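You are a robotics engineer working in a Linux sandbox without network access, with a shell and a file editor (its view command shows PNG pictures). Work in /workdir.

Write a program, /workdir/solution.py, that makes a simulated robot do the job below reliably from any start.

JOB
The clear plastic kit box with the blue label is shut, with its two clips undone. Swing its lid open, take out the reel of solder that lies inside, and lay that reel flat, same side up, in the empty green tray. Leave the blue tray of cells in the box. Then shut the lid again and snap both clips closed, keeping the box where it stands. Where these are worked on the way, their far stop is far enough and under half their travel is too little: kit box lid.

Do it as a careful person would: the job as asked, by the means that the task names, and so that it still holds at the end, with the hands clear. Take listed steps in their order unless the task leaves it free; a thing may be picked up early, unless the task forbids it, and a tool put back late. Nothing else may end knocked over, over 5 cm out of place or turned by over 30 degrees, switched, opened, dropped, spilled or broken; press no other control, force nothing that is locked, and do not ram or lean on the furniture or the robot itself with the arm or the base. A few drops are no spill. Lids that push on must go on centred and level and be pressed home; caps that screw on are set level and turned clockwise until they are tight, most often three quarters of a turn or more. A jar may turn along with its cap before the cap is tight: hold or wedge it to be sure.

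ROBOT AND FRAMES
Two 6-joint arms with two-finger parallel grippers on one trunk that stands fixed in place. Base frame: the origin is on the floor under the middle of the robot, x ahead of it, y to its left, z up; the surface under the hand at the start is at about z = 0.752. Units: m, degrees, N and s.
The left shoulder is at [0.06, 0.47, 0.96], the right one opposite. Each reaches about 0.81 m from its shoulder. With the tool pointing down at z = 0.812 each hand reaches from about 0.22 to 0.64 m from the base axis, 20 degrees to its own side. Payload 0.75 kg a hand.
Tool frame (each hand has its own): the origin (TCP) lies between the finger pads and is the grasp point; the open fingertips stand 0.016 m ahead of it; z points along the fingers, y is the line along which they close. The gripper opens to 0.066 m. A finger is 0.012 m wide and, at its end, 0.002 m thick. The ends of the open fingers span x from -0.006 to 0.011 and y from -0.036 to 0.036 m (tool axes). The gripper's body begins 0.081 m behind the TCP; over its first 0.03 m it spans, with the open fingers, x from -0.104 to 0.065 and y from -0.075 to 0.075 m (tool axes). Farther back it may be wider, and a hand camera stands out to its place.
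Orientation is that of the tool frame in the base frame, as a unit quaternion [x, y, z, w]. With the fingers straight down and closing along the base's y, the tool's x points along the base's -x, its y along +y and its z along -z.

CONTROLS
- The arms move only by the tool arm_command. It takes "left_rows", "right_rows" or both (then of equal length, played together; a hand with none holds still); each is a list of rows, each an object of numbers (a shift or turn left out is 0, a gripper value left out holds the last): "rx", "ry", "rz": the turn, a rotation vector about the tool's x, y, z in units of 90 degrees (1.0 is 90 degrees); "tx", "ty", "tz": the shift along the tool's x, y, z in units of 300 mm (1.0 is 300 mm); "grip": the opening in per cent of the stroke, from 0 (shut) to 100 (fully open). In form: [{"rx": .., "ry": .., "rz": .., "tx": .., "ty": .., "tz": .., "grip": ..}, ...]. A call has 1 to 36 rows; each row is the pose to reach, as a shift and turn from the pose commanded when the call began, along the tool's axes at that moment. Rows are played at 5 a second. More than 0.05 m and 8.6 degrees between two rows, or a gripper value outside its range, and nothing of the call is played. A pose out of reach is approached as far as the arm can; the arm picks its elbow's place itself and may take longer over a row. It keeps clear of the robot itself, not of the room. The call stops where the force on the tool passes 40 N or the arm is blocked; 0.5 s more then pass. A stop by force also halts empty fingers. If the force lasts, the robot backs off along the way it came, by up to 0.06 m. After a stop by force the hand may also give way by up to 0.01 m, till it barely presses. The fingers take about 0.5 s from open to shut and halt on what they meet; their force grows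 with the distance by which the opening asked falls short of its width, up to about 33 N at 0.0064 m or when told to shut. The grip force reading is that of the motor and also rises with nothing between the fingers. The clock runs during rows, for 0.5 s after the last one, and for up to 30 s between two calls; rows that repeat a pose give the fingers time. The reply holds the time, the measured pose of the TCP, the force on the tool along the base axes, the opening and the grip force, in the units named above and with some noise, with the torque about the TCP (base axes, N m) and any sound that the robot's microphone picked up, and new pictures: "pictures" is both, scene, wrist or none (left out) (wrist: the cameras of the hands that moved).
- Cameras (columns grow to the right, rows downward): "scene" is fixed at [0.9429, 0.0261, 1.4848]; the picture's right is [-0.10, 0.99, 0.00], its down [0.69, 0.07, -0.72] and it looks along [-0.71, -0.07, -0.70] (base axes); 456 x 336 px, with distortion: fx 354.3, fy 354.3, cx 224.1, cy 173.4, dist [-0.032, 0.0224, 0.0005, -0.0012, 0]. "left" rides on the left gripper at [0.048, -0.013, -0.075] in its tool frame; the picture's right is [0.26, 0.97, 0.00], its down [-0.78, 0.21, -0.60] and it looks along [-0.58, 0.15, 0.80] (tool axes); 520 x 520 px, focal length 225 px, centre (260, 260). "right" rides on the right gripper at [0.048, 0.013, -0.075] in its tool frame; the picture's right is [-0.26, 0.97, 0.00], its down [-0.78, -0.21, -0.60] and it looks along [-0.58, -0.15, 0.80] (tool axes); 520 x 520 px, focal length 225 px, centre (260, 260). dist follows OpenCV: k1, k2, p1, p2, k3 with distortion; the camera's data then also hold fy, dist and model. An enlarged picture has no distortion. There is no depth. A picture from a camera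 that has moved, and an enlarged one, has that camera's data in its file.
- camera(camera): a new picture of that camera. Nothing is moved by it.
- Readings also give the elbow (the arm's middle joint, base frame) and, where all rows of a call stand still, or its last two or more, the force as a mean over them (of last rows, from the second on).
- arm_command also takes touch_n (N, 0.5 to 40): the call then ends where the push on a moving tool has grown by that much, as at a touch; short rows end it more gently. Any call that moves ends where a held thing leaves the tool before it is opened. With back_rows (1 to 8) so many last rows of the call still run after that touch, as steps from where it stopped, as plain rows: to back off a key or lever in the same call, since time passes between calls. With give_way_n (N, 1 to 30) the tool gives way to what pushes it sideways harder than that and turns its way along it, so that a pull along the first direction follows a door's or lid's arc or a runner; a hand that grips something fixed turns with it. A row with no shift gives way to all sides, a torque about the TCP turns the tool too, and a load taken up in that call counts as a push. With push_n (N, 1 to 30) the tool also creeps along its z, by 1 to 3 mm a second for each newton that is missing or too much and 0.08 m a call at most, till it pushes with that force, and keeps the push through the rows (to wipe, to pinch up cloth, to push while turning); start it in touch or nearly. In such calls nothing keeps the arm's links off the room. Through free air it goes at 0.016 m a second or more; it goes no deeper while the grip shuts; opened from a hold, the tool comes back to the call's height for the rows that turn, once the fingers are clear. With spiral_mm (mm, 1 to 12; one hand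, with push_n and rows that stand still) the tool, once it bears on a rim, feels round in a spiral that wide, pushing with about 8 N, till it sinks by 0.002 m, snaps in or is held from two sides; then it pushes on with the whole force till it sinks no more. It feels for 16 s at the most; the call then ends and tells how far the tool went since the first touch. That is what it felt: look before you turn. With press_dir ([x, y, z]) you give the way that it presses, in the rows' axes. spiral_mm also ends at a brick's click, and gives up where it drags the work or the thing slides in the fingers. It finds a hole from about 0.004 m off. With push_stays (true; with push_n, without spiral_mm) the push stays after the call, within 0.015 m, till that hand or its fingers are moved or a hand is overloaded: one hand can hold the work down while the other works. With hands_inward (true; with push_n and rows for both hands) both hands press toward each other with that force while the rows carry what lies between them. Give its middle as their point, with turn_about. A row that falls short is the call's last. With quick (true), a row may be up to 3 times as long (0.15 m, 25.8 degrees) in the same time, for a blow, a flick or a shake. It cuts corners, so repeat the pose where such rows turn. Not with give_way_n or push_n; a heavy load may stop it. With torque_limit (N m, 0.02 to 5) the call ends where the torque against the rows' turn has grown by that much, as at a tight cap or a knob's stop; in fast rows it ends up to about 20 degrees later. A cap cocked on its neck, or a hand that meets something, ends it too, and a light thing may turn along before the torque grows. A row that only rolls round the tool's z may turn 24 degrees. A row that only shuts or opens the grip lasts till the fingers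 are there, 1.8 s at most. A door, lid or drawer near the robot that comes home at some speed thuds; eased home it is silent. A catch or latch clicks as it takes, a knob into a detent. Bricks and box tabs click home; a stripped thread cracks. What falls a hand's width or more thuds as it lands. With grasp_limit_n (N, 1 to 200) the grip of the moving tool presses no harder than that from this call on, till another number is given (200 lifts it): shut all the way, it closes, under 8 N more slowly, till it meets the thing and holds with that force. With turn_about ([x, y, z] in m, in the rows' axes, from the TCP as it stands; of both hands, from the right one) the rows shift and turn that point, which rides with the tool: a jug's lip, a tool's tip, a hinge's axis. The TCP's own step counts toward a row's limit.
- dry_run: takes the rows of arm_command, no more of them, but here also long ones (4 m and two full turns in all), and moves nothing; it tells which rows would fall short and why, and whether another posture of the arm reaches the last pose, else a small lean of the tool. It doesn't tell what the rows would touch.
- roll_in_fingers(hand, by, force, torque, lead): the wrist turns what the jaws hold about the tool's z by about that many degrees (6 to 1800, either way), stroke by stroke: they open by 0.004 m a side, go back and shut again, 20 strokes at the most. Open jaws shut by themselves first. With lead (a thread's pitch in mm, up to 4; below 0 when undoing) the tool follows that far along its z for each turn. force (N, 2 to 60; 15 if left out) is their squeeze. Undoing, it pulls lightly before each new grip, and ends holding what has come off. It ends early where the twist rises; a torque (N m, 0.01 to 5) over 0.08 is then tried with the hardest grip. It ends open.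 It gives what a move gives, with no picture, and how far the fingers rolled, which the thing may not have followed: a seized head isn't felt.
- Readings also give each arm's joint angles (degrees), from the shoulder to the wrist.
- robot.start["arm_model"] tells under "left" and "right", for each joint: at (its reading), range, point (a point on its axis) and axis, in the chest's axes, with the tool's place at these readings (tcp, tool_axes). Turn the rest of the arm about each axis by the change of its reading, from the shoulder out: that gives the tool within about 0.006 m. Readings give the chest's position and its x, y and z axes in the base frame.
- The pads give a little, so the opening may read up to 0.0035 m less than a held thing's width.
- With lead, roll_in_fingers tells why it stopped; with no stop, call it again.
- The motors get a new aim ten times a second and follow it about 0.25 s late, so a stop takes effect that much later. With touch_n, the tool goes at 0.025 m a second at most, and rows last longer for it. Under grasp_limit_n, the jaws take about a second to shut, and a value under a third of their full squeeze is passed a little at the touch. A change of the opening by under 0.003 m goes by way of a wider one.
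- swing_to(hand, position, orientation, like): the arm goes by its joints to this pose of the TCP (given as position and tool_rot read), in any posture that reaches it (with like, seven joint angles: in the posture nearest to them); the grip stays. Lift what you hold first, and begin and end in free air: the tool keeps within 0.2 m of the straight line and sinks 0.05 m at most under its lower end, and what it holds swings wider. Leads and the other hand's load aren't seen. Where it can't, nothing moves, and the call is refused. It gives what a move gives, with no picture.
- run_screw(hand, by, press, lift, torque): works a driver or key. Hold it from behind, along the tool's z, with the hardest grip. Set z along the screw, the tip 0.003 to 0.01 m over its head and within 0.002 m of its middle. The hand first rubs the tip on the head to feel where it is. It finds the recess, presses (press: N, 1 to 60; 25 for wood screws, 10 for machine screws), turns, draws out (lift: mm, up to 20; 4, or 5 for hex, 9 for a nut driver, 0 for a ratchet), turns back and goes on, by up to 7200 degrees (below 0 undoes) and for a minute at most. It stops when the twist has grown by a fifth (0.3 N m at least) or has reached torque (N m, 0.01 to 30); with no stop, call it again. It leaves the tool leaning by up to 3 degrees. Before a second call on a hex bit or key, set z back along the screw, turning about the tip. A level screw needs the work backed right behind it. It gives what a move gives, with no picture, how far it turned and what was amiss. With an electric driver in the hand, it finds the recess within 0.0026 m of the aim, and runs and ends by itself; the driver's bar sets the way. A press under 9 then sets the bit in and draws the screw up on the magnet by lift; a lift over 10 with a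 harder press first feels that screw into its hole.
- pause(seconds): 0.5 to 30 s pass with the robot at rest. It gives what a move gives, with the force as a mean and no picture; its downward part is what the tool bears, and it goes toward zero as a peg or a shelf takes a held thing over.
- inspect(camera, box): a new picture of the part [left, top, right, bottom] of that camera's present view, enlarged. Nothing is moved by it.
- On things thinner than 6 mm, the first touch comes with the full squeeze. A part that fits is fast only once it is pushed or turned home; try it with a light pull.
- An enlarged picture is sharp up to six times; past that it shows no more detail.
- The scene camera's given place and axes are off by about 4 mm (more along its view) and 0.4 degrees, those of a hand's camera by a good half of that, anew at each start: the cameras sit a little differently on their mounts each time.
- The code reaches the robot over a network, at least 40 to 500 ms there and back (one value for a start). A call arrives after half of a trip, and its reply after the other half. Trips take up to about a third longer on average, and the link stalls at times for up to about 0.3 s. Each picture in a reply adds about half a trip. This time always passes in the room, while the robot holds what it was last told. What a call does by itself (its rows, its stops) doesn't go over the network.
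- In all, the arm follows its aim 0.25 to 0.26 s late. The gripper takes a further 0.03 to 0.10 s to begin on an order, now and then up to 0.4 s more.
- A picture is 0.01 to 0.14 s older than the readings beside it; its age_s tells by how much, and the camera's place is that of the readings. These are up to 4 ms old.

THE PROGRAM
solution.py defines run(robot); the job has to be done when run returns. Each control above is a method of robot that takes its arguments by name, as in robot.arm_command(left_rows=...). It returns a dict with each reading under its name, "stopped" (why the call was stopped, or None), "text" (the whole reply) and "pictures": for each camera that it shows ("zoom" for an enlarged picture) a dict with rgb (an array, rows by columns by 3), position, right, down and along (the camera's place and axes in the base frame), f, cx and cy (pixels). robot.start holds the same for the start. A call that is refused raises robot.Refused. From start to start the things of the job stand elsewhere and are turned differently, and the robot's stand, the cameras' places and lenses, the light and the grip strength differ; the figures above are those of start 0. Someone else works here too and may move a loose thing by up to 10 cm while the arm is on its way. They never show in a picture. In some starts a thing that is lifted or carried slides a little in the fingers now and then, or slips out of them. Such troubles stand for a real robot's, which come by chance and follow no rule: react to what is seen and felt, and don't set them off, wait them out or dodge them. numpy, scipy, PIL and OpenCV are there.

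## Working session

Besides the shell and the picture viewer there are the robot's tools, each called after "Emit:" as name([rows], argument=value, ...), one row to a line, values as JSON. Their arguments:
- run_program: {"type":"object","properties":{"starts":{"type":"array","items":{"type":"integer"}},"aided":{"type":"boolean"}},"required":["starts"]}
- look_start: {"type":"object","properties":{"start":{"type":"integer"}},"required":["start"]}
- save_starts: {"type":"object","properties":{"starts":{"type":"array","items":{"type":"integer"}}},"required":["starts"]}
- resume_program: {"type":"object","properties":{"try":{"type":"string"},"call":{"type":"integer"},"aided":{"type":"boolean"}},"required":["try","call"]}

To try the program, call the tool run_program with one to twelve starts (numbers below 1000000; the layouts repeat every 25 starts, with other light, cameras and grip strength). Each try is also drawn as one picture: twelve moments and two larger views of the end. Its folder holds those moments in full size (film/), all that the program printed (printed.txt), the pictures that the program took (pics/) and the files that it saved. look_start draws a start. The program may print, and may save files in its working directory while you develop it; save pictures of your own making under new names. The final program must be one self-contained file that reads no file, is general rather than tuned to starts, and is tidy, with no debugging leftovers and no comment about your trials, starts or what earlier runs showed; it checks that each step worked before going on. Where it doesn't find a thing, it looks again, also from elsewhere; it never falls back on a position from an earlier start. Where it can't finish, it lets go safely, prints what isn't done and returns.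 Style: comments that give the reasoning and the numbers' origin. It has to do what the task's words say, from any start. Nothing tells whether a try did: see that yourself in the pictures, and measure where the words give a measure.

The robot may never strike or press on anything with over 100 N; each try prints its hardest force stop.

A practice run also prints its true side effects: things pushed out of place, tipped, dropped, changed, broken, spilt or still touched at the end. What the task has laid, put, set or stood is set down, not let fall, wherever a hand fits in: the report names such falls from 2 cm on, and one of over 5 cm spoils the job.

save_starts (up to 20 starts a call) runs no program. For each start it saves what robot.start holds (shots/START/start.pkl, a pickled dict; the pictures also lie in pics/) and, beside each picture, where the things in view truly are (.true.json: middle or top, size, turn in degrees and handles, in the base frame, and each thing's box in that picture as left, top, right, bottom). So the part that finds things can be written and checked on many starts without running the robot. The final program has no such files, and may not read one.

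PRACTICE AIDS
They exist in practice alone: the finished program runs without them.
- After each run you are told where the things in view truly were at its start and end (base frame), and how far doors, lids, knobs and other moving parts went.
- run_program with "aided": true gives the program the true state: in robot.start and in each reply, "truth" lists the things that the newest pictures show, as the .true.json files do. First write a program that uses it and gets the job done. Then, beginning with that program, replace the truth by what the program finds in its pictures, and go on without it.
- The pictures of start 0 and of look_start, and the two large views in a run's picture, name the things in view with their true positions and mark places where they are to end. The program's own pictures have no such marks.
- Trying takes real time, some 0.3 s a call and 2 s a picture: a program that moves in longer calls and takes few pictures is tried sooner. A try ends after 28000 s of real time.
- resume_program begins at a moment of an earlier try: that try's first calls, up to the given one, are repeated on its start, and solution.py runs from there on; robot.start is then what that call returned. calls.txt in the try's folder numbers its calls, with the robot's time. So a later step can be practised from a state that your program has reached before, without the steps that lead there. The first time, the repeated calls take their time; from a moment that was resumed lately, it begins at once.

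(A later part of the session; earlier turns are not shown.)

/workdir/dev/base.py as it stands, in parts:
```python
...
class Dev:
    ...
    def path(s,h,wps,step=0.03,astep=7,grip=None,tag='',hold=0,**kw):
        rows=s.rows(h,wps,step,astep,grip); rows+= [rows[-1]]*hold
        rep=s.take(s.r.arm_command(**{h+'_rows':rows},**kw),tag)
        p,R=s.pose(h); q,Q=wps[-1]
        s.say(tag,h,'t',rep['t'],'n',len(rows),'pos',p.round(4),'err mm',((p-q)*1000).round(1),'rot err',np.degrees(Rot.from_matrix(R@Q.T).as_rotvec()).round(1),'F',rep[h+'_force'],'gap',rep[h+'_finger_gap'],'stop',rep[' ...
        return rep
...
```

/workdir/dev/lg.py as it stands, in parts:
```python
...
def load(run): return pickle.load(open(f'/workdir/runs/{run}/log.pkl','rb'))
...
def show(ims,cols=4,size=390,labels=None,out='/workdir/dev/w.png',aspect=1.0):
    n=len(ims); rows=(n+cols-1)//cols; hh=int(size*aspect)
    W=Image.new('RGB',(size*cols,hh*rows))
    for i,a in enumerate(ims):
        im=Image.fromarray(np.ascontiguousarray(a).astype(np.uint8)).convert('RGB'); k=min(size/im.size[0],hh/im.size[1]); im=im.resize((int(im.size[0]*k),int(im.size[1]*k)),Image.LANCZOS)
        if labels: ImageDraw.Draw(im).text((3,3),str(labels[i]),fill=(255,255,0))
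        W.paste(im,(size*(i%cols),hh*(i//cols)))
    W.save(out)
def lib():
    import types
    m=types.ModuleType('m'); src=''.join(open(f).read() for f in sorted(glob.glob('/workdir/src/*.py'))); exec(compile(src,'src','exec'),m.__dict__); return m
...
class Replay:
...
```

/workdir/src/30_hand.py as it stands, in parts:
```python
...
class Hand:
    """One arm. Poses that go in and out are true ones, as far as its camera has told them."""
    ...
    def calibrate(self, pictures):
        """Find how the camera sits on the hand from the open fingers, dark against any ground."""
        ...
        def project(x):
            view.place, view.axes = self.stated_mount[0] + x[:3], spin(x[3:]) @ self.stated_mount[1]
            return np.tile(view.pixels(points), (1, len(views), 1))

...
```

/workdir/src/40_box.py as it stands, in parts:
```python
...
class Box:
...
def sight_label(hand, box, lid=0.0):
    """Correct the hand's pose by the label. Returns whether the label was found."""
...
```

View /workdir/dev/w.png

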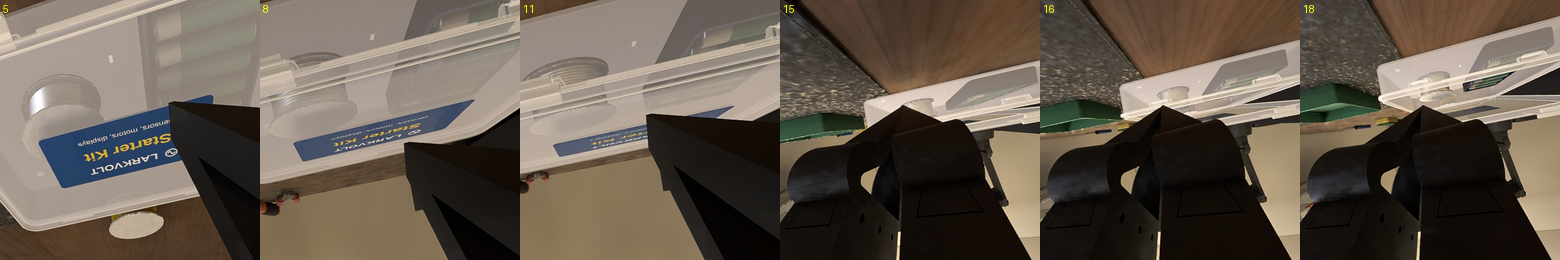

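```bash
cd /workdir; ls; ls src dev runs; cat src/10_geom.py src/20_cam.py
```

```text
dev
pics
runs
shots
solution.py
src
start0
dev:
V.pkl
base.py
c1.py
c2.py
c3.py
c4.py
c5.py
c6.py
c7.py
c8.py
c9.py
e1.py
e2.py
e3.py
e4.py
e5.py
e6.py
fing.pkl
kin0.py
lg.py
m0.png
m1.png
m2.png
mont.py
pn.py
rec.py
summ.py
vis0.py
w.png

runs:
003_start0
004_start1
004_start12
004_start14
004_start17
004_start19
004_start3
004_start5
004_start8
005_start0
006_start12
006_start13
006_start9
007_start0
007_start13
008_start0

src:
10_geom.py
20_cam.py
30_hand.py
40_box.py
import cv2
import numpy as np
from scipy.ndimage import gaussian_filter, map_coordinates
from scipy.optimize import least_squares
from scipy.spatial.transform import Rotation

UP = np.array([0.0, 0.0, 1.0])
DESK = 0.752


class Trouble(Exception):
    """A step can't be finished; the text says what was seen."""


# ---------------------------------------------------------------- geometry

def turn(axes, *degrees):
    return Rotation.from_euler(axes, degrees if len(axes) > 1 else degrees[0], degrees=True).as_matrix()


def spin(vector):
    return Rotation.from_rotvec(vector).as_matrix()


def spin_between(a, b):
    """Rotation vector, in a's axes, that takes orientation a to b."""
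    return Rotation.from_matrix(a.T @ b).as_rotvec()


def nearest_rotation(m):
    u, _, v = np.linalg.svd(m)
    return u @ v


def aim(heading, lean):
    """Tool axes with the fingers leaning from straight down toward a heading, closing level."""
    return turn("ZY", heading, -lean) @ np.diag([-1.0, 1.0, -1.0])


def bearing(vector):
    return np.degrees(np.arctan2(vector[1], vector[0]))


def wrap(degrees):
    return (degrees + 180.0) % 360.0 - 180.0


# ---------------------------------------------------------------- pictures

class View:
    """A picture with the best known place and axes of its camera."""

    def __init__(self, picture, place=None, axes=None):
        self.rgb = np.asarray(picture["rgb"], np.float32)
        self.size = np.array(self.rgb.shape[1::-1])
        self.f = picture["f"]
        # Array indices count from the middle of the first pixel.
        self.centre = np.array([picture["cx"], picture["cy"]]) - 0.5
        self.radial = picture.get("dist", (0.0, 0.0))[:2]
        if place is None:
            place = np.array(picture["position"], float)
            axes = nearest_rotation(np.column_stack([picture[k] for k in ("right", "down", "along")]))
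        self.place, self.axes = place, axes

    def stretch(self, xy):
        r2 = np.minimum((xy ** 2).sum(-1, keepdims=True), 2.0)
        return 1 + self.radial[0] * r2 + self.radial[1] * r2 ** 2

    def pixels(self, points):
        seen = (np.asarray(points) - self.place) @ self.axes
        xy = seen[..., :2] / np.maximum(seen[..., 2:], 1e-3)
        return self.centre + self.f * xy * self.stretch(xy)

    def on_level(self, pixels, z):
        """Where the rays through these pixels meet the level plane at height z."""
        xy = (np.asarray(pixels, float) - self.centre) / self.f
        xy = xy / self.stretch(xy / self.stretch(xy))
        rays = np.concatenate([xy, np.ones_like(xy[..., :1])], -1) @ self.axes.T
        return self.place + rays * (z - self.place[2]) / np.minimum(rays[..., 2:], -1e-3)

    def holds(self, pixels, margin=2):
        return np.all((pixels >= margin) & (pixels <= self.size - 1 - margin), -1)

    def brightness(self):
        """Logarithmic, so that an edge is as strong in dim light as in bright."""
        return gaussian_filter(np.log(self.rgb.max(2) + 12), 0.6)


def sample(channel, pixels):
    return map_coordinates(channel, [pixels[..., 1], pixels[..., 0]], order=1, mode="nearest")


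def find_edges(channel, pixels, normals, reach):
    """The steepest rise along each normal within reach: its pixel and its rise per pixel."""
    steps = np.arange(-reach - 0.5, reach + 0.51, 0.5)
    values = sample(channel, pixels[:, None] + steps[None, :, None] * normals[:, None])
    rise = values[:, 2:] - values[:, :-2]
    best = np.clip(rise.argmax(1), 1, rise.shape[1] - 2)
    before, peak, after = (rise[np.arange(len(best)), best + k] for k in (-1, 0, 1))
    between = np.clip((before - after) / np.minimum(before - 2 * peak + after, -1e-6), -2, 2)
    return pixels + (steps[best + 1] + 0.25 * between)[:, None] * normals, peak


def fit_edges(project, start, spread, stages, steady=None):
    """Fit a model's outline to the edges in a picture.

    project(x) gives the outline's pixels for the unknowns x, and the pixels of points a little
    farther along it; the picture's channel rises to the right of that direction. spread is how
    far each unknown is expected to lie from steady (by default, from start). Each stage is
    (reach in pixels, finder), where finder(pixels, normals, reach) gives edges and weights.
    Returns x and, for each point of the outline, whether an edge was found right on it.
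    """
    x = np.array(start, float)
    steady = x.copy() if steady is None else steady
    for reach, finder in stages:
        pixels, ahead = project(x)
        along = ahead - pixels
        along /= np.maximum(np.linalg.norm(along, axis=1, keepdims=True), 1e-9)
        normals = np.column_stack([-along[:, 1], along[:, 0]])
        edges, weights = finder(pixels, normals, reach)
        scatter = max(0.3, reach / 5)

        def misses(x):
            return ((project(x)[0] - edges) * normals).sum(1)

        def costs(x):
            # Cauchy's loss: a stray edge pulls hardly at all. The prior stays quadratic.
            miss = misses(x) / scatter
            return np.r_[weights * np.sign(miss) * np.sqrt(np.log1p(miss ** 2)), (x - steady) / spread]

        x = least_squares(costs, x, x_scale=spread, max_nfev=15).x
    return x, (weights > 0.3) & (np.abs(misses(x)) < 1.0)


def outline(corners, count, closed=True, inset=0.1):
    """Points along a polygon's sides, clear of its corners, and points 1 mm farther on."""
    corners = np.asarray(corners, float)
    ends = np.roll(corners, -1, 0)
    points, ahead = [], []
    for a, b in list(zip(corners, ends))[:None if closed else -1]:
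        points.append(a + (b - a) * np.linspace(inset, 1 - inset, count)[:, None])
        ahead.append(points[-1] + 0.001 * (b - a) / np.linalg.norm(b - a))
    return np.stack([np.vstack(points), np.vstack(ahead)])
```

```bash
cd /workdir; cat src/30_hand.py src/40_box.py
```

```text
# ---------------------------------------------------------------- a hand

# Shoulder to elbow, elbow to wrist and wrist to TCP, as in robot.start["arm_model"].
UPPER_ARM, FOREARM, WRIST = 0.3059, 0.300, 0.200
STRAIGHT_WRIST = np.array([[0.0, 0.0, 1.0], [0.0, 1.0, 0.0], [-1.0, 0.0, 0.0]])

# Friction makes each joint rest this far behind its command when it last moved up or down
# (waist, shoulder, elbow and the three of the wrist). At the shoulder that is some 2 cm of height.
LAG_RISING = np.radians([0.15, 0.72, 0.42, 0.25, 0.27, 0.27])
LAG_FALLING = np.radians([-0.20, -1.30, -0.60, -0.25, -0.27, -0.27])

# A finger's outline as the hand's camera sees it, in tool axes with y from the finger's pad:
# the outer edge on the camera's side, the end, and the inner edge on the far side.
FINGER_EDGES = np.array([[[14.47, 13.48, -12.0], [9.45, 3.50, 12.0]],
                         [[6.50, 0.03, 15.03], [2.00, 0.03, 15.08]],
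                         [[-1.68, 0.22, 12.0], [-20.49, 5.37, -40.0]]]) / 1000
# The two corners of a fingertip. When the hand leans, the first is the upper one.
TIP_TOP = np.array([-0.0006, 0.0, 0.015])
TIP_LOW = np.array([0.0088, 0.0, 0.015])
FULL_GAP = 0.066


class Hand:
    """One arm. Poses that go in and out are true ones, as far as its camera has told them."""

    def __init__(self, robot, name):
        self.robot, self.name = robot, name
        self.side = 1.0 if name == "left" else -1.0
        self.shoulder = (np.array(robot.start["chest position"], float)
                         + robot.start["arm_model"][name]["point"][1])
        self.lag = np.zeros(6)
        self.shift = np.zeros(3)    # true TCP less the one that is read
        self.twist = np.eye(3)      # true tool axes in those that are read
        self.read(robot.start)
        stated = View(robot.start["pictures"][name])
        self.stated_mount = ((stated.place - self.read_place) @ self.read_axes, self.read_axes.T @ stated.axes)
        self.mount = self.stated_mount

    def read(self, reply):
        self.reply = reply
        self.read_place = np.array(reply[self.name + "_position"], float)
        self.read_axes = Rotation.from_quat(reply[self.name + "_tool_rot"]).as_matrix()
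        self.joints = self.joints_for(self.read_place, self.read_axes)
        self.gap = reply[self.name + "_finger_gap"]

    @property
    def place(self):
        return self.read_place + self.shift

    @property
    def axes(self):
        return self.read_axes @ self.twist

    # -- kinematics

    def pose_for(self, joints):
        upper = Rotation.from_euler("ZY", joints[:2]).as_matrix()
        fore = Rotation.from_euler("ZY", [joints[0], joints[1] + joints[2]]).as_matrix()
        axes = fore @ Rotation.from_euler("XYX", joints[3:]).as_matrix() @ STRAIGHT_WRIST
        return self.shoulder + UPPER_ARM * upper[:, 0] + FOREARM * fore[:, 0] + WRIST * axes[:, 2], axes

    def joints_for(self, place, axes):
        wrist = place - WRIST * axes[:, 2] - self.shoulder
        span = np.linalg.norm(wrist)
        elbow = np.arccos(np.clip((span ** 2 - UPPER_ARM ** 2 - FOREARM ** 2) / (2 * UPPER_ARM * FOREARM), -1, 1))
        waist = np.arctan2(wrist[1], wrist[0])
        lift = -np.arcsin(wrist[2] / span) - np.arctan2(FOREARM * np.sin(elbow), UPPER_ARM + FOREARM * np.cos(elbow))
        fore = Rotation.from_euler("ZY", [waist, lift + elbow]).as_matrix()
        return np.r_[waist, lift, elbow, Rotation.from_matrix(fore.T @ axes @ STRAIGHT_WRIST.T).as_euler("XYX")]

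    # -- motion

    def move(self, *poses, step=0.03, grip=None, pressing=False, **options):
        """Go through poses (place, axes) in straight lines, step metres a row.

        Each joint's command leads by its lag, so that the tool keeps to the line. pressing says
        that the last pose lies inside something, so that the arm is meant to end short of it.
        """
        start = self.joints
        origin, frame = self.pose_for(start + self.lag)
        track = [start]
        place, axes = self.read_place, self.read_axes
        for goal, goal_axes in poses:
            goal, goal_axes = goal - self.shift, goal_axes @ self.twist.T
            swing = spin_between(axes, goal_axes)
            # 4 rad for each metre keeps the turn of a row within the same share of its limit.
            count = int(max(1, np.ceil(np.linalg.norm(goal - place) / step), np.ceil(np.linalg.norm(swing) / min(0.11, 6 * step))))
            for share in np.arange(1, count + 1) / count:
                track.append(self.joints_for(place + (goal - place) * share, axes @ spin(swing * share)))
            place, axes = goal, goal_axes
        track = np.array(track)
        lags, rest = [], start
        lag = np.clip(self.lag, LAG_FALLING, LAG_RISING)
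        for joints in track[1:]:
            moving = np.abs(joints - rest) > np.radians(0.04)
            lag = np.where(moving, np.where(joints > rest, LAG_RISING, LAG_FALLING), lag)
            rest = np.where(moving, joints, rest)
            lags.append(lag)
        # The first row only takes up the slack; else the joints would set off one after another.
        commands = track + np.array(lags[:1] + lags)
        rows = []
        for command in commands:
            place, axes = self.pose_for(command)
            values = np.r_[(place - origin) @ frame / 0.3, spin_between(frame, axes) / (np.pi / 2)]
            rows.append(dict(zip(("tx", "ty", "tz", "rx", "ry", "rz"), map(float, values))))
            if grip is not None:
                rows[-1]["grip"] = float(100 * grip / FULL_GAP)
        self.read(self.robot.arm_command(**{self.name + "_rows": rows}, **options))
        self.lag = commands[-1] - self.joints
        if not pressing:
            moved = np.abs(self.joints - start) > np.radians(0.5)
            self.lag = np.where(moved, lag, np.clip(self.lag, LAG_FALLING, LAG_RISING))
        return self.reply

    def settle(self, place, axes, within=0.001, step=0.03, **options):
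        """Go to a pose and correct what is left over."""
        self.move((place, axes), step=step, **options)
        for _ in range(2):
            if np.linalg.norm(self.place - place) > within:
                self.move((place, axes), step=0.01)

    def set_gap(self, gap, **options):
        self.read(self.robot.arm_command(**{self.name + "_rows": [{"grip": float(100 * gap / FULL_GAP)}]}, **options))

    # -- the hand's camera

    def view_of(self, picture):
        return View(picture, self.place + self.axes @ self.mount[0], self.axes @ self.mount[1])

    def look(self, at=None):
        """A picture from rest; with points at, enlarged to the part round them."""
        self.read(self.robot.pause(seconds=0.5))
        if at is None:
            return self.view_of(self.robot.camera(camera=self.name)["pictures"][self.name])
        whole = self.view_of(self.robot.start["pictures"][self.name])
        return self.view_of(enlarge(self.robot, self.name, whole, at))

    def finger_outline(self, gap):
        sides = []
        for sign in (-1, 1):
            for edge, count in zip((FINGER_EDGES + [0, gap / 2, 0]) * [1, sign, 1], (12, 4, 14)):
                sides.append(outline(edge[::sign], count, closed=False, inset=0))
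        return np.concatenate(sides, 1)

    def calibrate(self, pictures):
        """Find how the camera sits on the hand from the open fingers, dark against any ground."""
        views = [View(picture) for picture in pictures]
        channels = [view.brightness() for view in views]
        points = self.finger_outline(FULL_GAP)
        view = views[0]

        def project(x):
            view.place, view.axes = self.stated_mount[0] + x[:3], spin(x[3:]) @ self.stated_mount[1]
            return np.tile(view.pixels(points), (1, len(views), 1))

        def finder(pixels, normals, reach):
            found = [find_edges(*part, reach) for part in
                     zip(channels, np.split(pixels, len(views)), np.split(normals, len(views)))]
            edges, rise = (np.concatenate(part) for part in zip(*found))
            return edges, np.clip(rise / 0.3, 0, 1)

        # The task gives the mount's errors as some 2.5 mm and 0.25 degrees.
        x, hits = fit_edges(project, np.zeros(6), np.array([0.003] * 3 + [0.004] * 3),
                            [(reach, finder) for reach in (18, 14, 9, 5, 3, 3)])
        self.mount = (self.stated_mount[0] + x[:3], spin(x[3:]) @ self.stated_mount[1])
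        return hits.mean()


def enlarge(robot, camera, whole, points):
    """The part of a camera's view that holds these points, with room for the errors of the readings."""
    pixels = np.clip(whole.pixels(points), 0, whole.size)
    middle = (pixels.min(0) + pixels.max(0)) / 2
    # Six times is the most that still adds detail.
    share = np.clip(((np.ptp(pixels, axis=0) + 0.11 * whole.size) / whole.size).max(), 1 / 6, 0.9)
    corner = np.clip(middle - share * whole.size / 2, 0, (1 - share) * whole.size)
    box = np.r_[corner, corner + share * whole.size]
    return robot.inspect(camera=camera, box=[int(v) for v in box])["pictures"]["zoom"]


# ---------------------------------------------------------------- the kit box

# The box's own frame: the origin is the middle of the label on the shut lid, x runs along the
# hinge and y from the clips to the hinge. Sizes are measured in enlarged pictures.
LABEL_HEIGHT = DESK + 0.0405
LABEL = np.array([[-1, -1, 0], [1, -1, 0], [1, 1, 0], [-1, 1, 0]]) * [0.047, 0.0254, 0]
HINGE = np.array([0.0, 0.0825, -0.0075])
CLIP_X = 0.047


class Box:
    def __init__(self, place, yaw):
        self.place, self.yaw = np.array([place[0], place[1], LABEL_HEIGHT]), yaw

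    def at(self, points, lid=0.0):
        """Points of the box, or of its lid when that is open by so many degrees, in the base frame."""
        points = (np.asarray(points, float) - HINGE) @ turn("x", -lid).T + HINGE
        return self.place + points @ turn("z", self.yaw).T


def blue_patches(view):
    """The filled outlines of the label's blue, the largest first."""
    red, green, blue = np.moveaxis(cv2.GaussianBlur(view.rgb, (0, 0), 0.8), 2, 0)
    mask = ((blue - red) > 0.2 * (blue + red) + 8) & (blue > green)
    patches, _ = cv2.findContours(mask.astype(np.uint8), cv2.RETR_EXTERNAL, cv2.CHAIN_APPROX_NONE)
    return [cv2.convexHull(p)[:, 0] for p in sorted(patches, key=cv2.contourArea, reverse=True)[:6] if len(p) > 20]


def label_stages(view, patch):
    """Edge finders for the label: first on its filled patch, which hides the print, then finely."""
    filled = np.ones(view.rgb.shape[:2], np.float32)
    cv2.fillConvexPoly(filled, patch, 0.0)
    filled = gaussian_filter(filled, 1.0)
    red = gaussian_filter(view.rgb[..., 0], 0.6)
    ink = np.percentile(red[filled < 0.5], 30)

    def against_lid(edges, normals):
        # Beside a true edge of the label lies the white lid, not a finger or the picture's rim.
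        return view.holds(edges, 3) * (sample(red, edges + 3 * normals) > 1.5 * ink + 10)

    def coarse(pixels, normals, reach):
        edges, rise = find_edges(filled, pixels, normals, reach)
        return edges, (rise > 0.1) * against_lid(edges, normals)

    def fine(pixels, normals, reach):
        edges, rise = find_edges(red, pixels, normals, reach)
        return edges, (rise > 3) * against_lid(edges, normals)

    size = np.sqrt(cv2.contourArea(patch))
    return [(max(3, size * share), coarse) for share in (0.4, 0.25, 0.12, 0.05)] + [(2.5, fine), (2, fine)]


def label_seen(hits):
    """Whether a good part of each of the label's four sides was found."""
    return hits.reshape(4, -1).mean(1).min() >= 0.3 and hits.mean() >= 0.6


def sight_label(hand, box, lid=0.0):
    """Correct the hand's pose by the label. Returns whether the label was found."""
    points = box.at(outline(LABEL[::-1], 24), lid)
    view = hand.look(at=points[0])
    place, axes = hand.read_place, hand.read_axes

    def project(x):
        true_axes = axes @ spin(x[3:])
        view.place, view.axes = place + x[:3] + true_axes @ hand.mount[0], true_axes @ hand.mount[1]
        return view.pixels(points)

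    known = np.r_[hand.shift, spin_between(np.eye(3), hand.twist)]
    for patch in blue_patches(view)[:2]:
        # Begin by sliding the camera till the label's middle lies on the patch.
        project(known)
        middle = points[0].mean(0)
        start = known + np.r_[middle - view.on_level(patch.mean(0) * 0 + centre_of(patch), middle[2]), 0, 0, 0]
        x, hits = fit_edges(project, start, np.array([0.015] * 3 + [0.05] * 3), label_stages(view, patch), known)
        if label_seen(hits):
            hand.shift, hand.twist = x[:3], spin(x[3:])
            return True
    return False


def centre_of(patch):
    moments = cv2.moments(patch)
    return np.array([moments["m10"], moments["m01"]]) / max(moments["m00"], 1e-9)
```

```bash
cd /workdir; cat dev/rec.py dev/lg.py dev/e6.py
```

```text
# ======== development wrapper
import pickle, traceback
def note(*a):
    print(*[np.round(x,4) if isinstance(x,(np.ndarray,float)) else x for x in a],file=open('notes.txt','a'))
class Rec:
    def __init__(s,robot):
        s._r=robot; s.start=robot.start; s.Refused=robot.Refused; s.log=[('start',robot.start)]; s.truth={}; s.tag=''; s.n=0; s._t(robot.start)
    def _t(s,rep):
        for t in (rep.get('truth') or []): s.truth[t['name']]=t
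    def __getattr__(s,name):
        f=getattr(s._r,name)
        def g(**kw):
            rep=f(**kw); s._t(rep); s.n+=1
            import sys
            fr=sys._getframe(1); names=[]
            while fr and fr.f_code.co_name not in('run','_run'): names.append(fr.f_code.co_name); fr=fr.f_back
            tag=s.tag or '/'.join(names[::-1])
            rep=dict(rep); rep['_call']=(s.n,name,kw); s.log.append((tag,rep))
            if name=='arm_command':
                for h in('left','right'):
                    if h+'_rows' in kw: note('  #%d'%s.n,tag,h[0],'t',rep['t'],'n',len(kw[h+'_rows']),rep[h+'_position'],'F',rep[h+'_force'],'gap',rep[h+'_finger_gap'],'q',np.round(rep[h+'_joint angles']).astype(int)[[3,4,5,6]],rep['stopped'] or '',[(k,v) for k,v in rep.items() if not k.startswith(('left_','right_','chest','_')) and 'allow' not in k and k not in('stopped','text','t','truth','pictures')] or '')
            return rep
        return g
    def state(s,msg=''):
        s.camera(camera='scene'); T=s.truth
        note(msg,'lid',T['kit box lid']['now'],'clips',[T[k]['now'] for k in sorted(T) if 'clip' in k],'box',T['clear kit box']['centre'],T['clear kit box']['yaw'],'reel',T['reel of solder']['centre'],T['reel of solder']['tilt'])
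_run=run
def run(robot):
    r=Rec(robot)
    try: _run(r)
    except Exception:
        note(traceback.format_exc()); raise
    finally: pickle.dump(r.log,open('log.pkl','wb'))
import pickle,glob,numpy as np,cv2
from PIL import Image, ImageDraw
def load(run): return pickle.load(open(f'/workdir/runs/{run}/log.pkl','rb'))
def pics(run,tag=None,cam=None):
    out=[]
    for t,r in load(run):
        for c,p in (r.get('pictures') or {}).items():
            if (tag is None or t==tag or (isinstance(tag,(list,tuple)) and t in tag)) and (cam is None or c==cam): out.append((t,c,p,r))
    return out
def show(ims,cols=4,size=390,labels=None,out='/workdir/dev/w.png',aspect=1.0):
    n=len(ims); rows=(n+cols-1)//cols; hh=int(size*aspect)
    W=Image.new('RGB',(size*cols,hh*rows))
    for i,a in enumerate(ims):
        im=Image.fromarray(np.ascontiguousarray(a).astype(np.uint8)).convert('RGB'); k=min(size/im.size[0],hh/im.size[1]); im=im.resize((int(im.size[0]*k),int(im.size[1]*k)),Image.LANCZOS)
        if labels: ImageDraw.Draw(im).text((3,3),str(labels[i]),fill=(255,255,0))
        W.paste(im,(size*(i%cols),hh*(i//cols)))
    W.save(out)
def lib():
    import types
    m=types.ModuleType('m'); src=''.join(open(f).read() for f in sorted(glob.glob('/workdir/src/*.py'))); exec(compile(src,'src','exec'),m.__dict__); return m
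def last():
    return sorted(glob.glob('/workdir/runs/*'))[-1].split('/')[-1]
class Replay:
    "feeds logged replies back"
    def __init__(s,run,i=1): s.log=load(run); s.start=s.log[0][1]; s.i=i
    def __getattr__(s,name):
        def g(**kw):
            while s.log[s.i][1]['_call'][1]!=name: s.i+=1
            s.i+=1; return s.log[s.i-1][1]
        return g
def run(robot):
    piv=np.array(robot.truth['kit box lid']['pivot']); box=Box(piv+[-0.0003,-0.0825,0],0.0)
    L,R=Hand(robot,'left'),Hand(robot,'right')
    L.move((np.array([0.40,piv[1]+0.3,1.0]),aim(-30,20)))
    R.move((box.at([0.02,-0.10,0.09]),aim(85,25)))
    pic=robot.camera(camera='right')['pictures']['right']
    note('cal',R.calibrate([pic,robot.start['pictures']['right']]),R.mount[0]-R.stated_mount[0])
    note('sight',sight_label(R,box),R.shift,np.degrees(spin_between(np.eye(3),R.twist)))
    A=aim(90,55)
    def tip(P,A): return (box.at(P)-A@TIP_TOP,A)
    R.move(tip([0.047,-0.11,0.04],A))
    note('sight',sight_label(R,box),R.shift,np.degrees(spin_between(np.eye(3),R.twist)))
    R.move(tip([0.047,-0.11,0.02],A))
    note('sight',sight_label(R,box),R.shift,np.degrees(spin_between(np.eye(3),R.twist)))
    def go(P,A,**kw):
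        g=tip(P,A); R.move(g,**kw); note('   err',(R.place-g[0])*1000)
    go([0.047,-0.108,-0.018],A,grip=0,step=0.01); go([0.047,-0.108,-0.018],A)
    go([0.047,-0.088,-0.018],A,step=0.005); go([0.047,-0.088,-0.018],A,pictures='wrist')
    for a,r,tl in ((3,.171,55),(8,.171,56),(15,.169,60),(25,.165,66),(37,.16,72),(50,.155,80),(65,.15,85)):
        P=HINGE+[0.047,-r*np.cos(np.radians(a)),r*np.sin(np.radians(a))]
        go(P,aim(90,tl),step=0.006,pictures='wrist'); robot.state(a)
    R.move((R.place+[0,-0.025,-0.005],R.axes),step=0.005); robot.state('back')
```

```bash
cd /workdir; cat > dev/d1.py <<'E'
import sys; sys.path.insert(0,'dev')
from lg import *
m=lib(); r=Replay('008_start0')
T={t['name']:t for t in r.start['truth']}
piv=np.array(T['kit box lid']['pivot']); box=m.Box(piv+[-0.0003,-0.0825,0],0.0)
R=m.Hand(r,'right')
print(R.calibrate([r.camera()['pictures']['right'],r.start['pictures']['right']]))
ims=[]
fe=m.fit_edges
def fit(project,start,spread,stages,steady=None):
    x,h=fe(project,start,spread,stages,steady)
    print(np.round(x,4),h.reshape(4,-1).mean(1).round(2))
    fit.px=(project(start)[0],project(x)[0],h)
    return x,h
m.fit_edges=fit
lk=R.look
def look(at=None):
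    look.v=lk(at); return look.v
R.look=look
for i in range(3):
    print(m.sight_label(R,box))
    im=look.v.rgb.astype(np.uint8).copy()
    for p in fit.px[0]: cv2.circle(im,tuple(np.round(p).astype(int)),1,(255,255,0),-1)
    for p,h in zip(*fit.px[1:]): cv2.circle(im,tuple(np.round(p).astype(int)),2,(0,255,0) if h else (255,0,0),-1)
    ims.append(im)
show(ims,3,520)
E
python dev/d1.py
```

```text
0.8833333333333333
[ 0.0043  0.0007  0.002   0.0255 -0.0061 -0.0325] [0.25 0.04 0.   0.  ]
[-0. -0. -0.  0.  0. -0.] [0.21 0.   0.   0.  ]
False
[ 0.     -0.0033 -0.0022  0.0113 -0.0251 -0.0206] [0.21 0.   0.12 0.  ]
[-0. -0. -0.  0.  0. -0.] [0.08 0.   0.   0.  ]
False
False
```

View /workdir/dev/w.png

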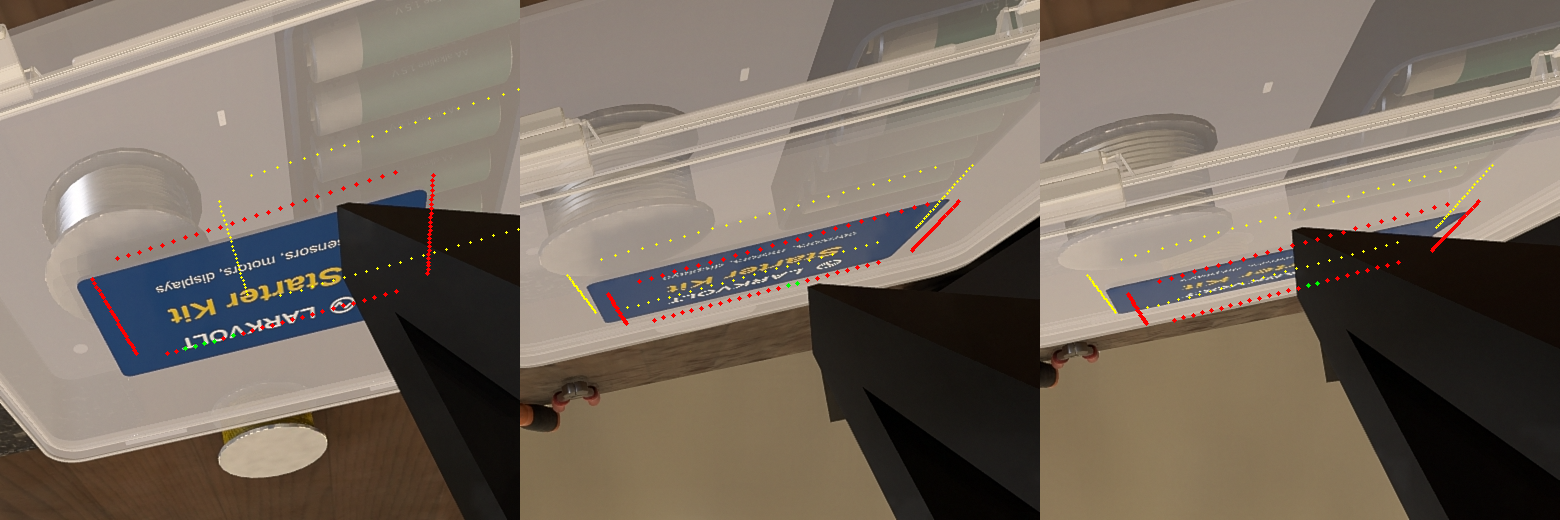

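```bash
cd /workdir; sed -i 's/outline(LABEL\[::-1\], 24)/outline(LABEL, 24)/; s/patch.mean(0) \* 0 + centre_of(patch)/centre_of(patch)/' src/40_box.py; sed -i 's/fit.px=(project/if not hasattr(fit,"px"): fit.px=(project/; s/    ims.append(im)/    ims.append(im); del fit.px/' dev/d1.py; python dev/d1.py
```

```text
0.8833333333333333
[ 0.0011  0.0023 -0.0046 -0.0242  0.0154 -0.0454] [0.92 1.   0.92 0.  ]
[-0.  0.  0. -0. -0.  0.] [0.   0.   0.08 0.  ]
False
[ 0.0002  0.0006  0.0015  0.0064 -0.006  -0.0225] [1.   0.04 1.   0.  ]
[-0.  0.  0. -0. -0.  0.] [0.   0.04 0.25 0.  ]
False
FalseTraceback (most recent call last):
  File "/workdir/dev/d1.py", line 23, in <module>
    for p in fit.px[0]: cv2.circle(im,tuple(np.round(p).astype(int)),1,(255,255,0),-1)
             ^^^^^^
AttributeError: 'function' object has no attribute 'px'
```

View /workdir/dev/w.png

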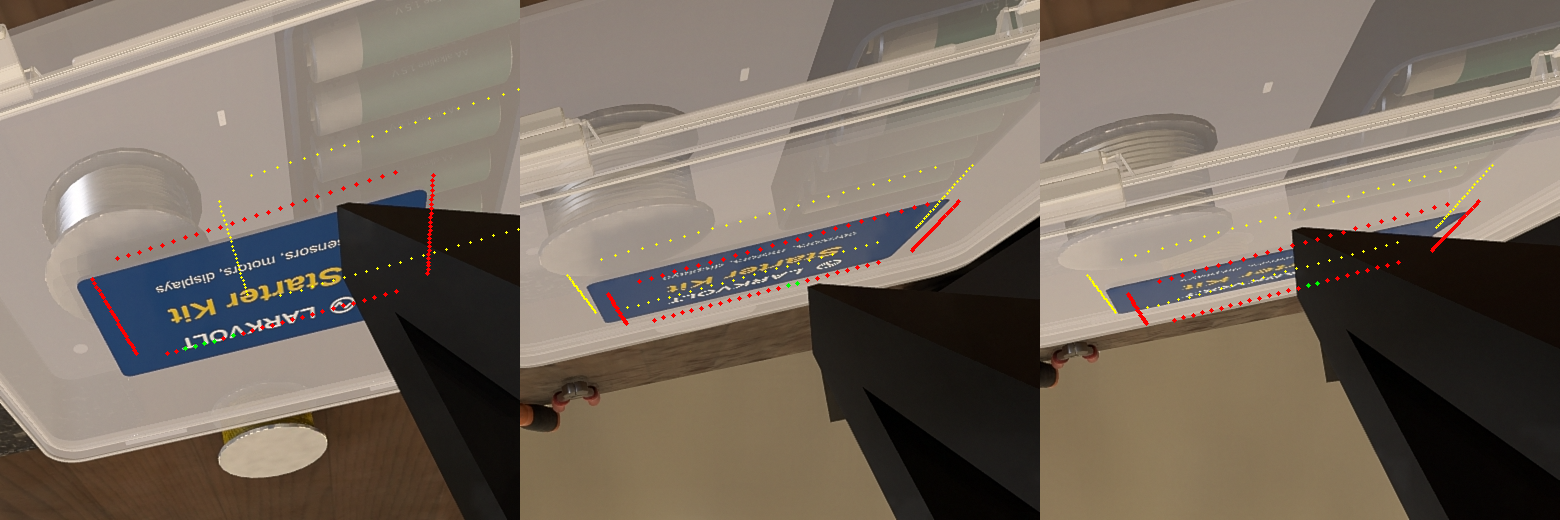

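```bash
cd /workdir; cat > dev/d2.py <<'E'
import sys,json,glob; sys.path.insert(0,'dev')
from lg import *
m=lib()
s=pickle.load(open('shots/0/start.pkl','rb'))
print({k:np.round(v,3).tolist() if k in('range',) else '' for k,v in s['arm_model']['right'].items()})
LAY=[]
for i in range(25):
    T={}
    for f in glob.glob(f'shots/{i}/pics/*.true.json'):
        d=json.load(open(f)); d=d if isinstance(d,list) else d.get('things',d)
        for t in d: T[t['name']]=t
    s=pickle.load(open(f'shots/{i}/start.pkl','rb'))
    b=T['clear kit box']['centre']; t=[v for k,v in T.items() if 'green' in k and 'tray' in k][0]
    tc=t.get('centre') or t.get('top')
    LAY.append((b[:2],tc[:2],t['yaw'],s['chest position'],s['arm_model']['right']['point'][1]))
    print(i,np.round(b[:2],3),np.round(tc[:2],3),round(t['yaw']),np.round(s['chest position'],3),np.round(s['arm_model']['right']['point'][1],3), np.round(s['left_position'],2), np.round(s['right_position'],2))
pickle.dump(LAY,open('dev/lay.pkl','wb'))
E
python dev/d2.py
```

```text
{'at': '', 'range': [[-175.0, 175.0], [-104.0, 70.0], [0.0, 0.0], [2.0, 178.0], [-175.0, 175.0], [-105.0, 126.0], [-175.0, 175.0]], 'point': '', 'axis': '', 'slides': '', 'tcp': '', 'tool_axes': ''}Traceback (most recent call last):
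  File "/workdir/dev/d2.py", line 13, in <module>
    b=T['clear kit box']['centre']; t=[v for k,v in T.items() if 'green' in k and 'tray' in k][0]
                                      ~~~~~~~~~~~~~~~~~~~~~~~~~~~~~~~~~~~~~~~~~~~~~~~~~~~~~~~~^^^
IndexError: list index out of range
```

View /workdir/start0/pics/000_scene.png

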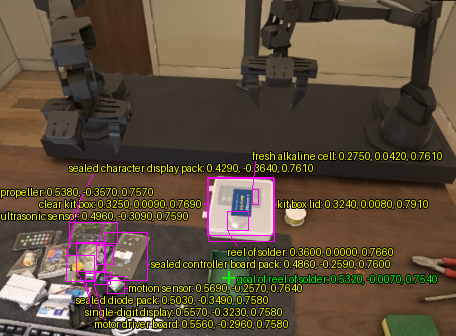

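```bash
cd /workdir; sed -i "s/if 'green' in k and 'tray' in k/if 'goal' in k/" dev/d2.py; python - <<'E'
import json,glob
d=json.load(open(glob.glob('/workdir/shots/0/pics/*scene*.true.json')[0]))
d=d if isinstance(d,list) else d.get('things',d)
for t in d:
    if any(k in t['name'] for k in('goal','box','reel','clip','cell')): print(t)
E
python dev/d2.py
```

```text
{'name': 'kit box lid', 'centre': [0.324, 0.008, 0.791], 'handles': [[0.324, -0.072, 0.788]], 'moves': 'turns', 'axis': [-1.0, 0.0, -0.01], 'pivot': [0.325, 0.091, 0.785], 'now': -0.0, 'shut_open': [0.0, 186.0], 'box': [207, 177, 273, 235]}
{'name': 'reel of solder', 'centre': [0.36, 0.0, 0.766], 'size': [0.052, 0.052, 0.026], 'yaw': -90.0, 'tilt': 1, 'foot_top_z': [0.753, 0.78], 'box': [227, 211, 248, 230]}
{'name': 'right kit box clip', 'centre': [0.372, -0.083, 0.787], 'handles': [[0.371, -0.087, 0.789]], 'moves': 'turns', 'axis': [-1.0, 0.0, -0.01], 'pivot': [0.372, -0.076, 0.788], 'now': 80.0, 'shut_open': [0.0, 80.0]}
{'name': 'fresh alkaline cell', 'centre': [0.275, 0.042, 0.761], 'size': [0.05, 0.014, 0.014], 'yaw': 0.0, 'tilt': 1, 'foot_top_z': [0.754, 0.769], 'box': [252, 189, 258, 204]}
{'name': 'fresh alkaline cell', 'centre': [0.275, 0.025, 0.761], 'size': [0.05, 0.014, 0.014], 'yaw': 0.0, 'tilt': 1, 'foot_top_z': [0.754, 0.769]}
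{'name': 'fresh alkaline cell', 'centre': [0.275, 0.008, 0.761], 'size': [0.05, 0.014, 0.014], 'yaw': 0.0, 'tilt': 1, 'foot_top_z': [0.754, 0.769]}
{'name': 'clear kit box', 'centre': [0.325, 0.009, 0.769], 'size': [0.188, 0.166, 0.036], 'yaw': 0.0, 'tilt': 1, 'foot_top_z': [0.75, 0.788], 'box': [208, 178, 274, 241]}
{'at': '', 'range': [[-175.0, 175.0], [-104.0, 70.0], [0.0, 0.0], [2.0, 178.0], [-175.0, 175.0], [-105.0, 126.0], [-175.0, 175.0]], 'point': '', 'axis': '', 'slides': '', 'tcp': '', 'tool_axes': ''}Traceback (most recent call last):
  File "/workdir/dev/d2.py", line 13, in <module>
    b=T['clear kit box']['centre']; t=[v for k,v in T.items() if 'goal' in k][0]
                                      ~~~~~~~~~~~~~~~~~~~~~~~~~~~~~~~~~~~~~~~^^^
IndexError: list index out of range
```

```bash
cd /workdir; python - <<'E'
import json,glob
d=json.load(open(glob.glob('/workdir/shots/0/pics/*scene*.true.json')[0]))
print(type(d), list(d)[:6] if isinstance(d,dict) else [t['name'] for t in d])
if isinstance(d,dict):
    for k in d:
        if k!='things': print(k,str(d[k])[:400])
E
cat dev/summ.py | head -20
```

```text
<class 'dict'> ['time_s', 'things']
time_s 0.0
import json,pickle,numpy as np
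from PIL import Image
for s in range(25):
    T={}
    for c in ['scene','left','right']:
        for t in json.load(open(f'shots/{s}/pics/000_{c}.true.json'))['things']:
            T.setdefault(t['name'],t)
    d=pickle.load(open(f'shots/{s}/start.pkl','rb'))
    b=T['clear kit box'];l=T['kit box lid'];r=T.get('reel of solder');p=T.get('parts tray')
    print(s,'box',b['centre'],b['size'],b['yaw'],'lid',l['pivot'],l['axis'],l['handles'],l['shut_open'])
    print('    reel',r and (r['centre'],r['size'],r['foot_top_z']),'tray',p and (p['top'],p['size'],p['yaw']),'L',d['left_position'],'R',d['right_position'])
    for k in T:
        if 'clip' in k: print('    ',k,T[k]['centre'],T[k]['pivot'],T[k]['handles'],T[k]['now'])
    print('    cam',d['pictures']['scene']['position'],d['pictures']['scene']['f'], d['chest position'])
for k in range(3):
    ims=[Image.open(f'shots/{s}/pics/000_scene.png') for s in range(k*9,min(25,k*9+9))]
    W=Image.new('RGB',(456*3,336*3))
    for i,im in enumerate(ims): W.paste(im,(456*(i%3),336*(i//3)))
    W.save(f'dev/m{k}.png')
```

```bash
cd /workdir; sed -i "s/t=\[v for k,v in T.items() if 'goal' in k\]\[0\]/t=T['parts tray']/" dev/d2.py; python dev/d2.py | cut -c1-90
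```

```text
{'at': '', 'range': [[-175.0, 175.0], [-104.0, 70.0], [0.0, 0.0], [2.0, 178.0], [-175.0, 1
0 [0.325 0.009] [ 0.532 -0.007] -178 [-0.    0.    0.96] [ 0.06 -0.47  0.  ] [0.28 0.07 1.
1 [0.375 0.158] [0.682 0.203] 87 [0.   0.   0.96] [ 0.06 -0.47  0.  ] [0.31 0.29 1.14] [ 0
2 [0.375 0.009] [0.613 0.089] -27 [-0.    0.    0.96] [ 0.06 -0.47  0.  ] [0.33 0.13 1.04]
3 [ 0.375 -0.042] [ 0.609 -0.042] -154 [-0.    0.    0.96] [ 0.06 -0.47  0.  ] [0.29 0.04 
4 [0.325 0.108] [0.609 0.189] -80 [-0.   -0.    0.96] [ 0.06 -0.47  0.  ] [0.32 0.27 1.13]
5 [ 0.325 -0.042] [ 0.543 -0.021] -103 [-0.   -0.    0.96] [ 0.06 -0.47  0.  ] [0.35 0.06 
6 [ 0.325 -0.042] [ 0.618 -0.05 ] -151 [-0.   -0.    0.96] [ 0.06 -0.47  0.  ] [0.29 0.04 
7 [ 0.375 -0.041] [ 0.593 -0.028] 131 [ 0.   -0.    0.96] [ 0.06 -0.47  0.  ] [0.34 0.1  1
8 [ 0.325 -0.092] [ 0.555 -0.023] -138 [0.   0.   0.96] [ 0.06 -0.47  0.  ] [0.29 0.   1.0
9 [0.375 0.009] [0.579 0.035] -77 [-0.    0.    0.96] [ 0.06 -0.47  0.  ] [0.27 0.11 1.08]
10 [0.375 0.009] [0.571 0.001] -48 [-0.    0.    0.96] [ 0.06 -0.47  0.  ] [0.35 0.08 1.04
11 [0.325 0.109] [0.561 0.154] 159 [-0.    0.    0.96] [ 0.06 -0.47  0.  ] [0.4  0.25 1.04
12 [0.425 0.009] [0.629 0.07 ] -170 [-0.    0.    0.96] [ 0.06 -0.47  0.  ] [0.33 0.12 1.0
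13 [ 0.425 -0.042] [ 0.602 -0.103] 84 [-0.   -0.    0.96] [ 0.06 -0.47  0.  ] [0.29 0.04 1
14 [ 0.325 -0.091] [ 0.586 -0.057] -85 [-0.    0.    0.96] [ 0.06 -0.47  0.  ] [0.29 0.01 
15 [ 0.375 -0.041] [ 0.562 -0.04 ] 157 [-0.   -0.    0.96] [ 0.06 -0.47  0.  ] [0.35 0.07 
16 [0.325 0.008] [0.568 0.045] -17 [ 0.   -0.    0.96] [ 0.06 -0.47  0.  ] [0.34 0.09 1.04
17 [0.325 0.109] [0.616 0.161] -26 [-0.    0.    0.96] [ 0.06 -0.47  0.  ] [0.33 0.25 1.09
18 [0.325 0.009] [0.601 0.013] -73 [-0.    0.    0.96] [ 0.06 -0.47  0.  ] [0.33 0.13 1.04
19 [0.375 0.008] [ 0.512 -0.142] -8 [-0.    0.    0.96] [ 0.06 -0.47  0.  ] [0.34 0.1  1.0
20 [0.325 0.109] [0.663 0.127] -29 [ 0.   -0.    0.96] [ 0.06 -0.47  0.  ] [0.33 0.25 1.1 
21 [0.325 0.009] [0.603 0.029] -40 [0.   0.   0.96] [ 0.06 -0.47  0.  ] [0.33 0.12 1.04] [
22 [0.325 0.009] [0.612 0.063] 8 [-0.   -0.    0.96] [ 0.06 -0.47  0.  ] [0.33 0.13 1.04] 
23 [0.375 0.009] [0.592 0.01 ] -63 [ 0.   -0.    0.96] [ 0.06 -0.47  0.  ] [0.28 0.08 1.08
24 [ 0.375 -0.091] [ 0.575 -0.117] 90 [-0.    0.    0.96] [ 0.06 -0.47  0.  ] [0.29 0.02 1
```

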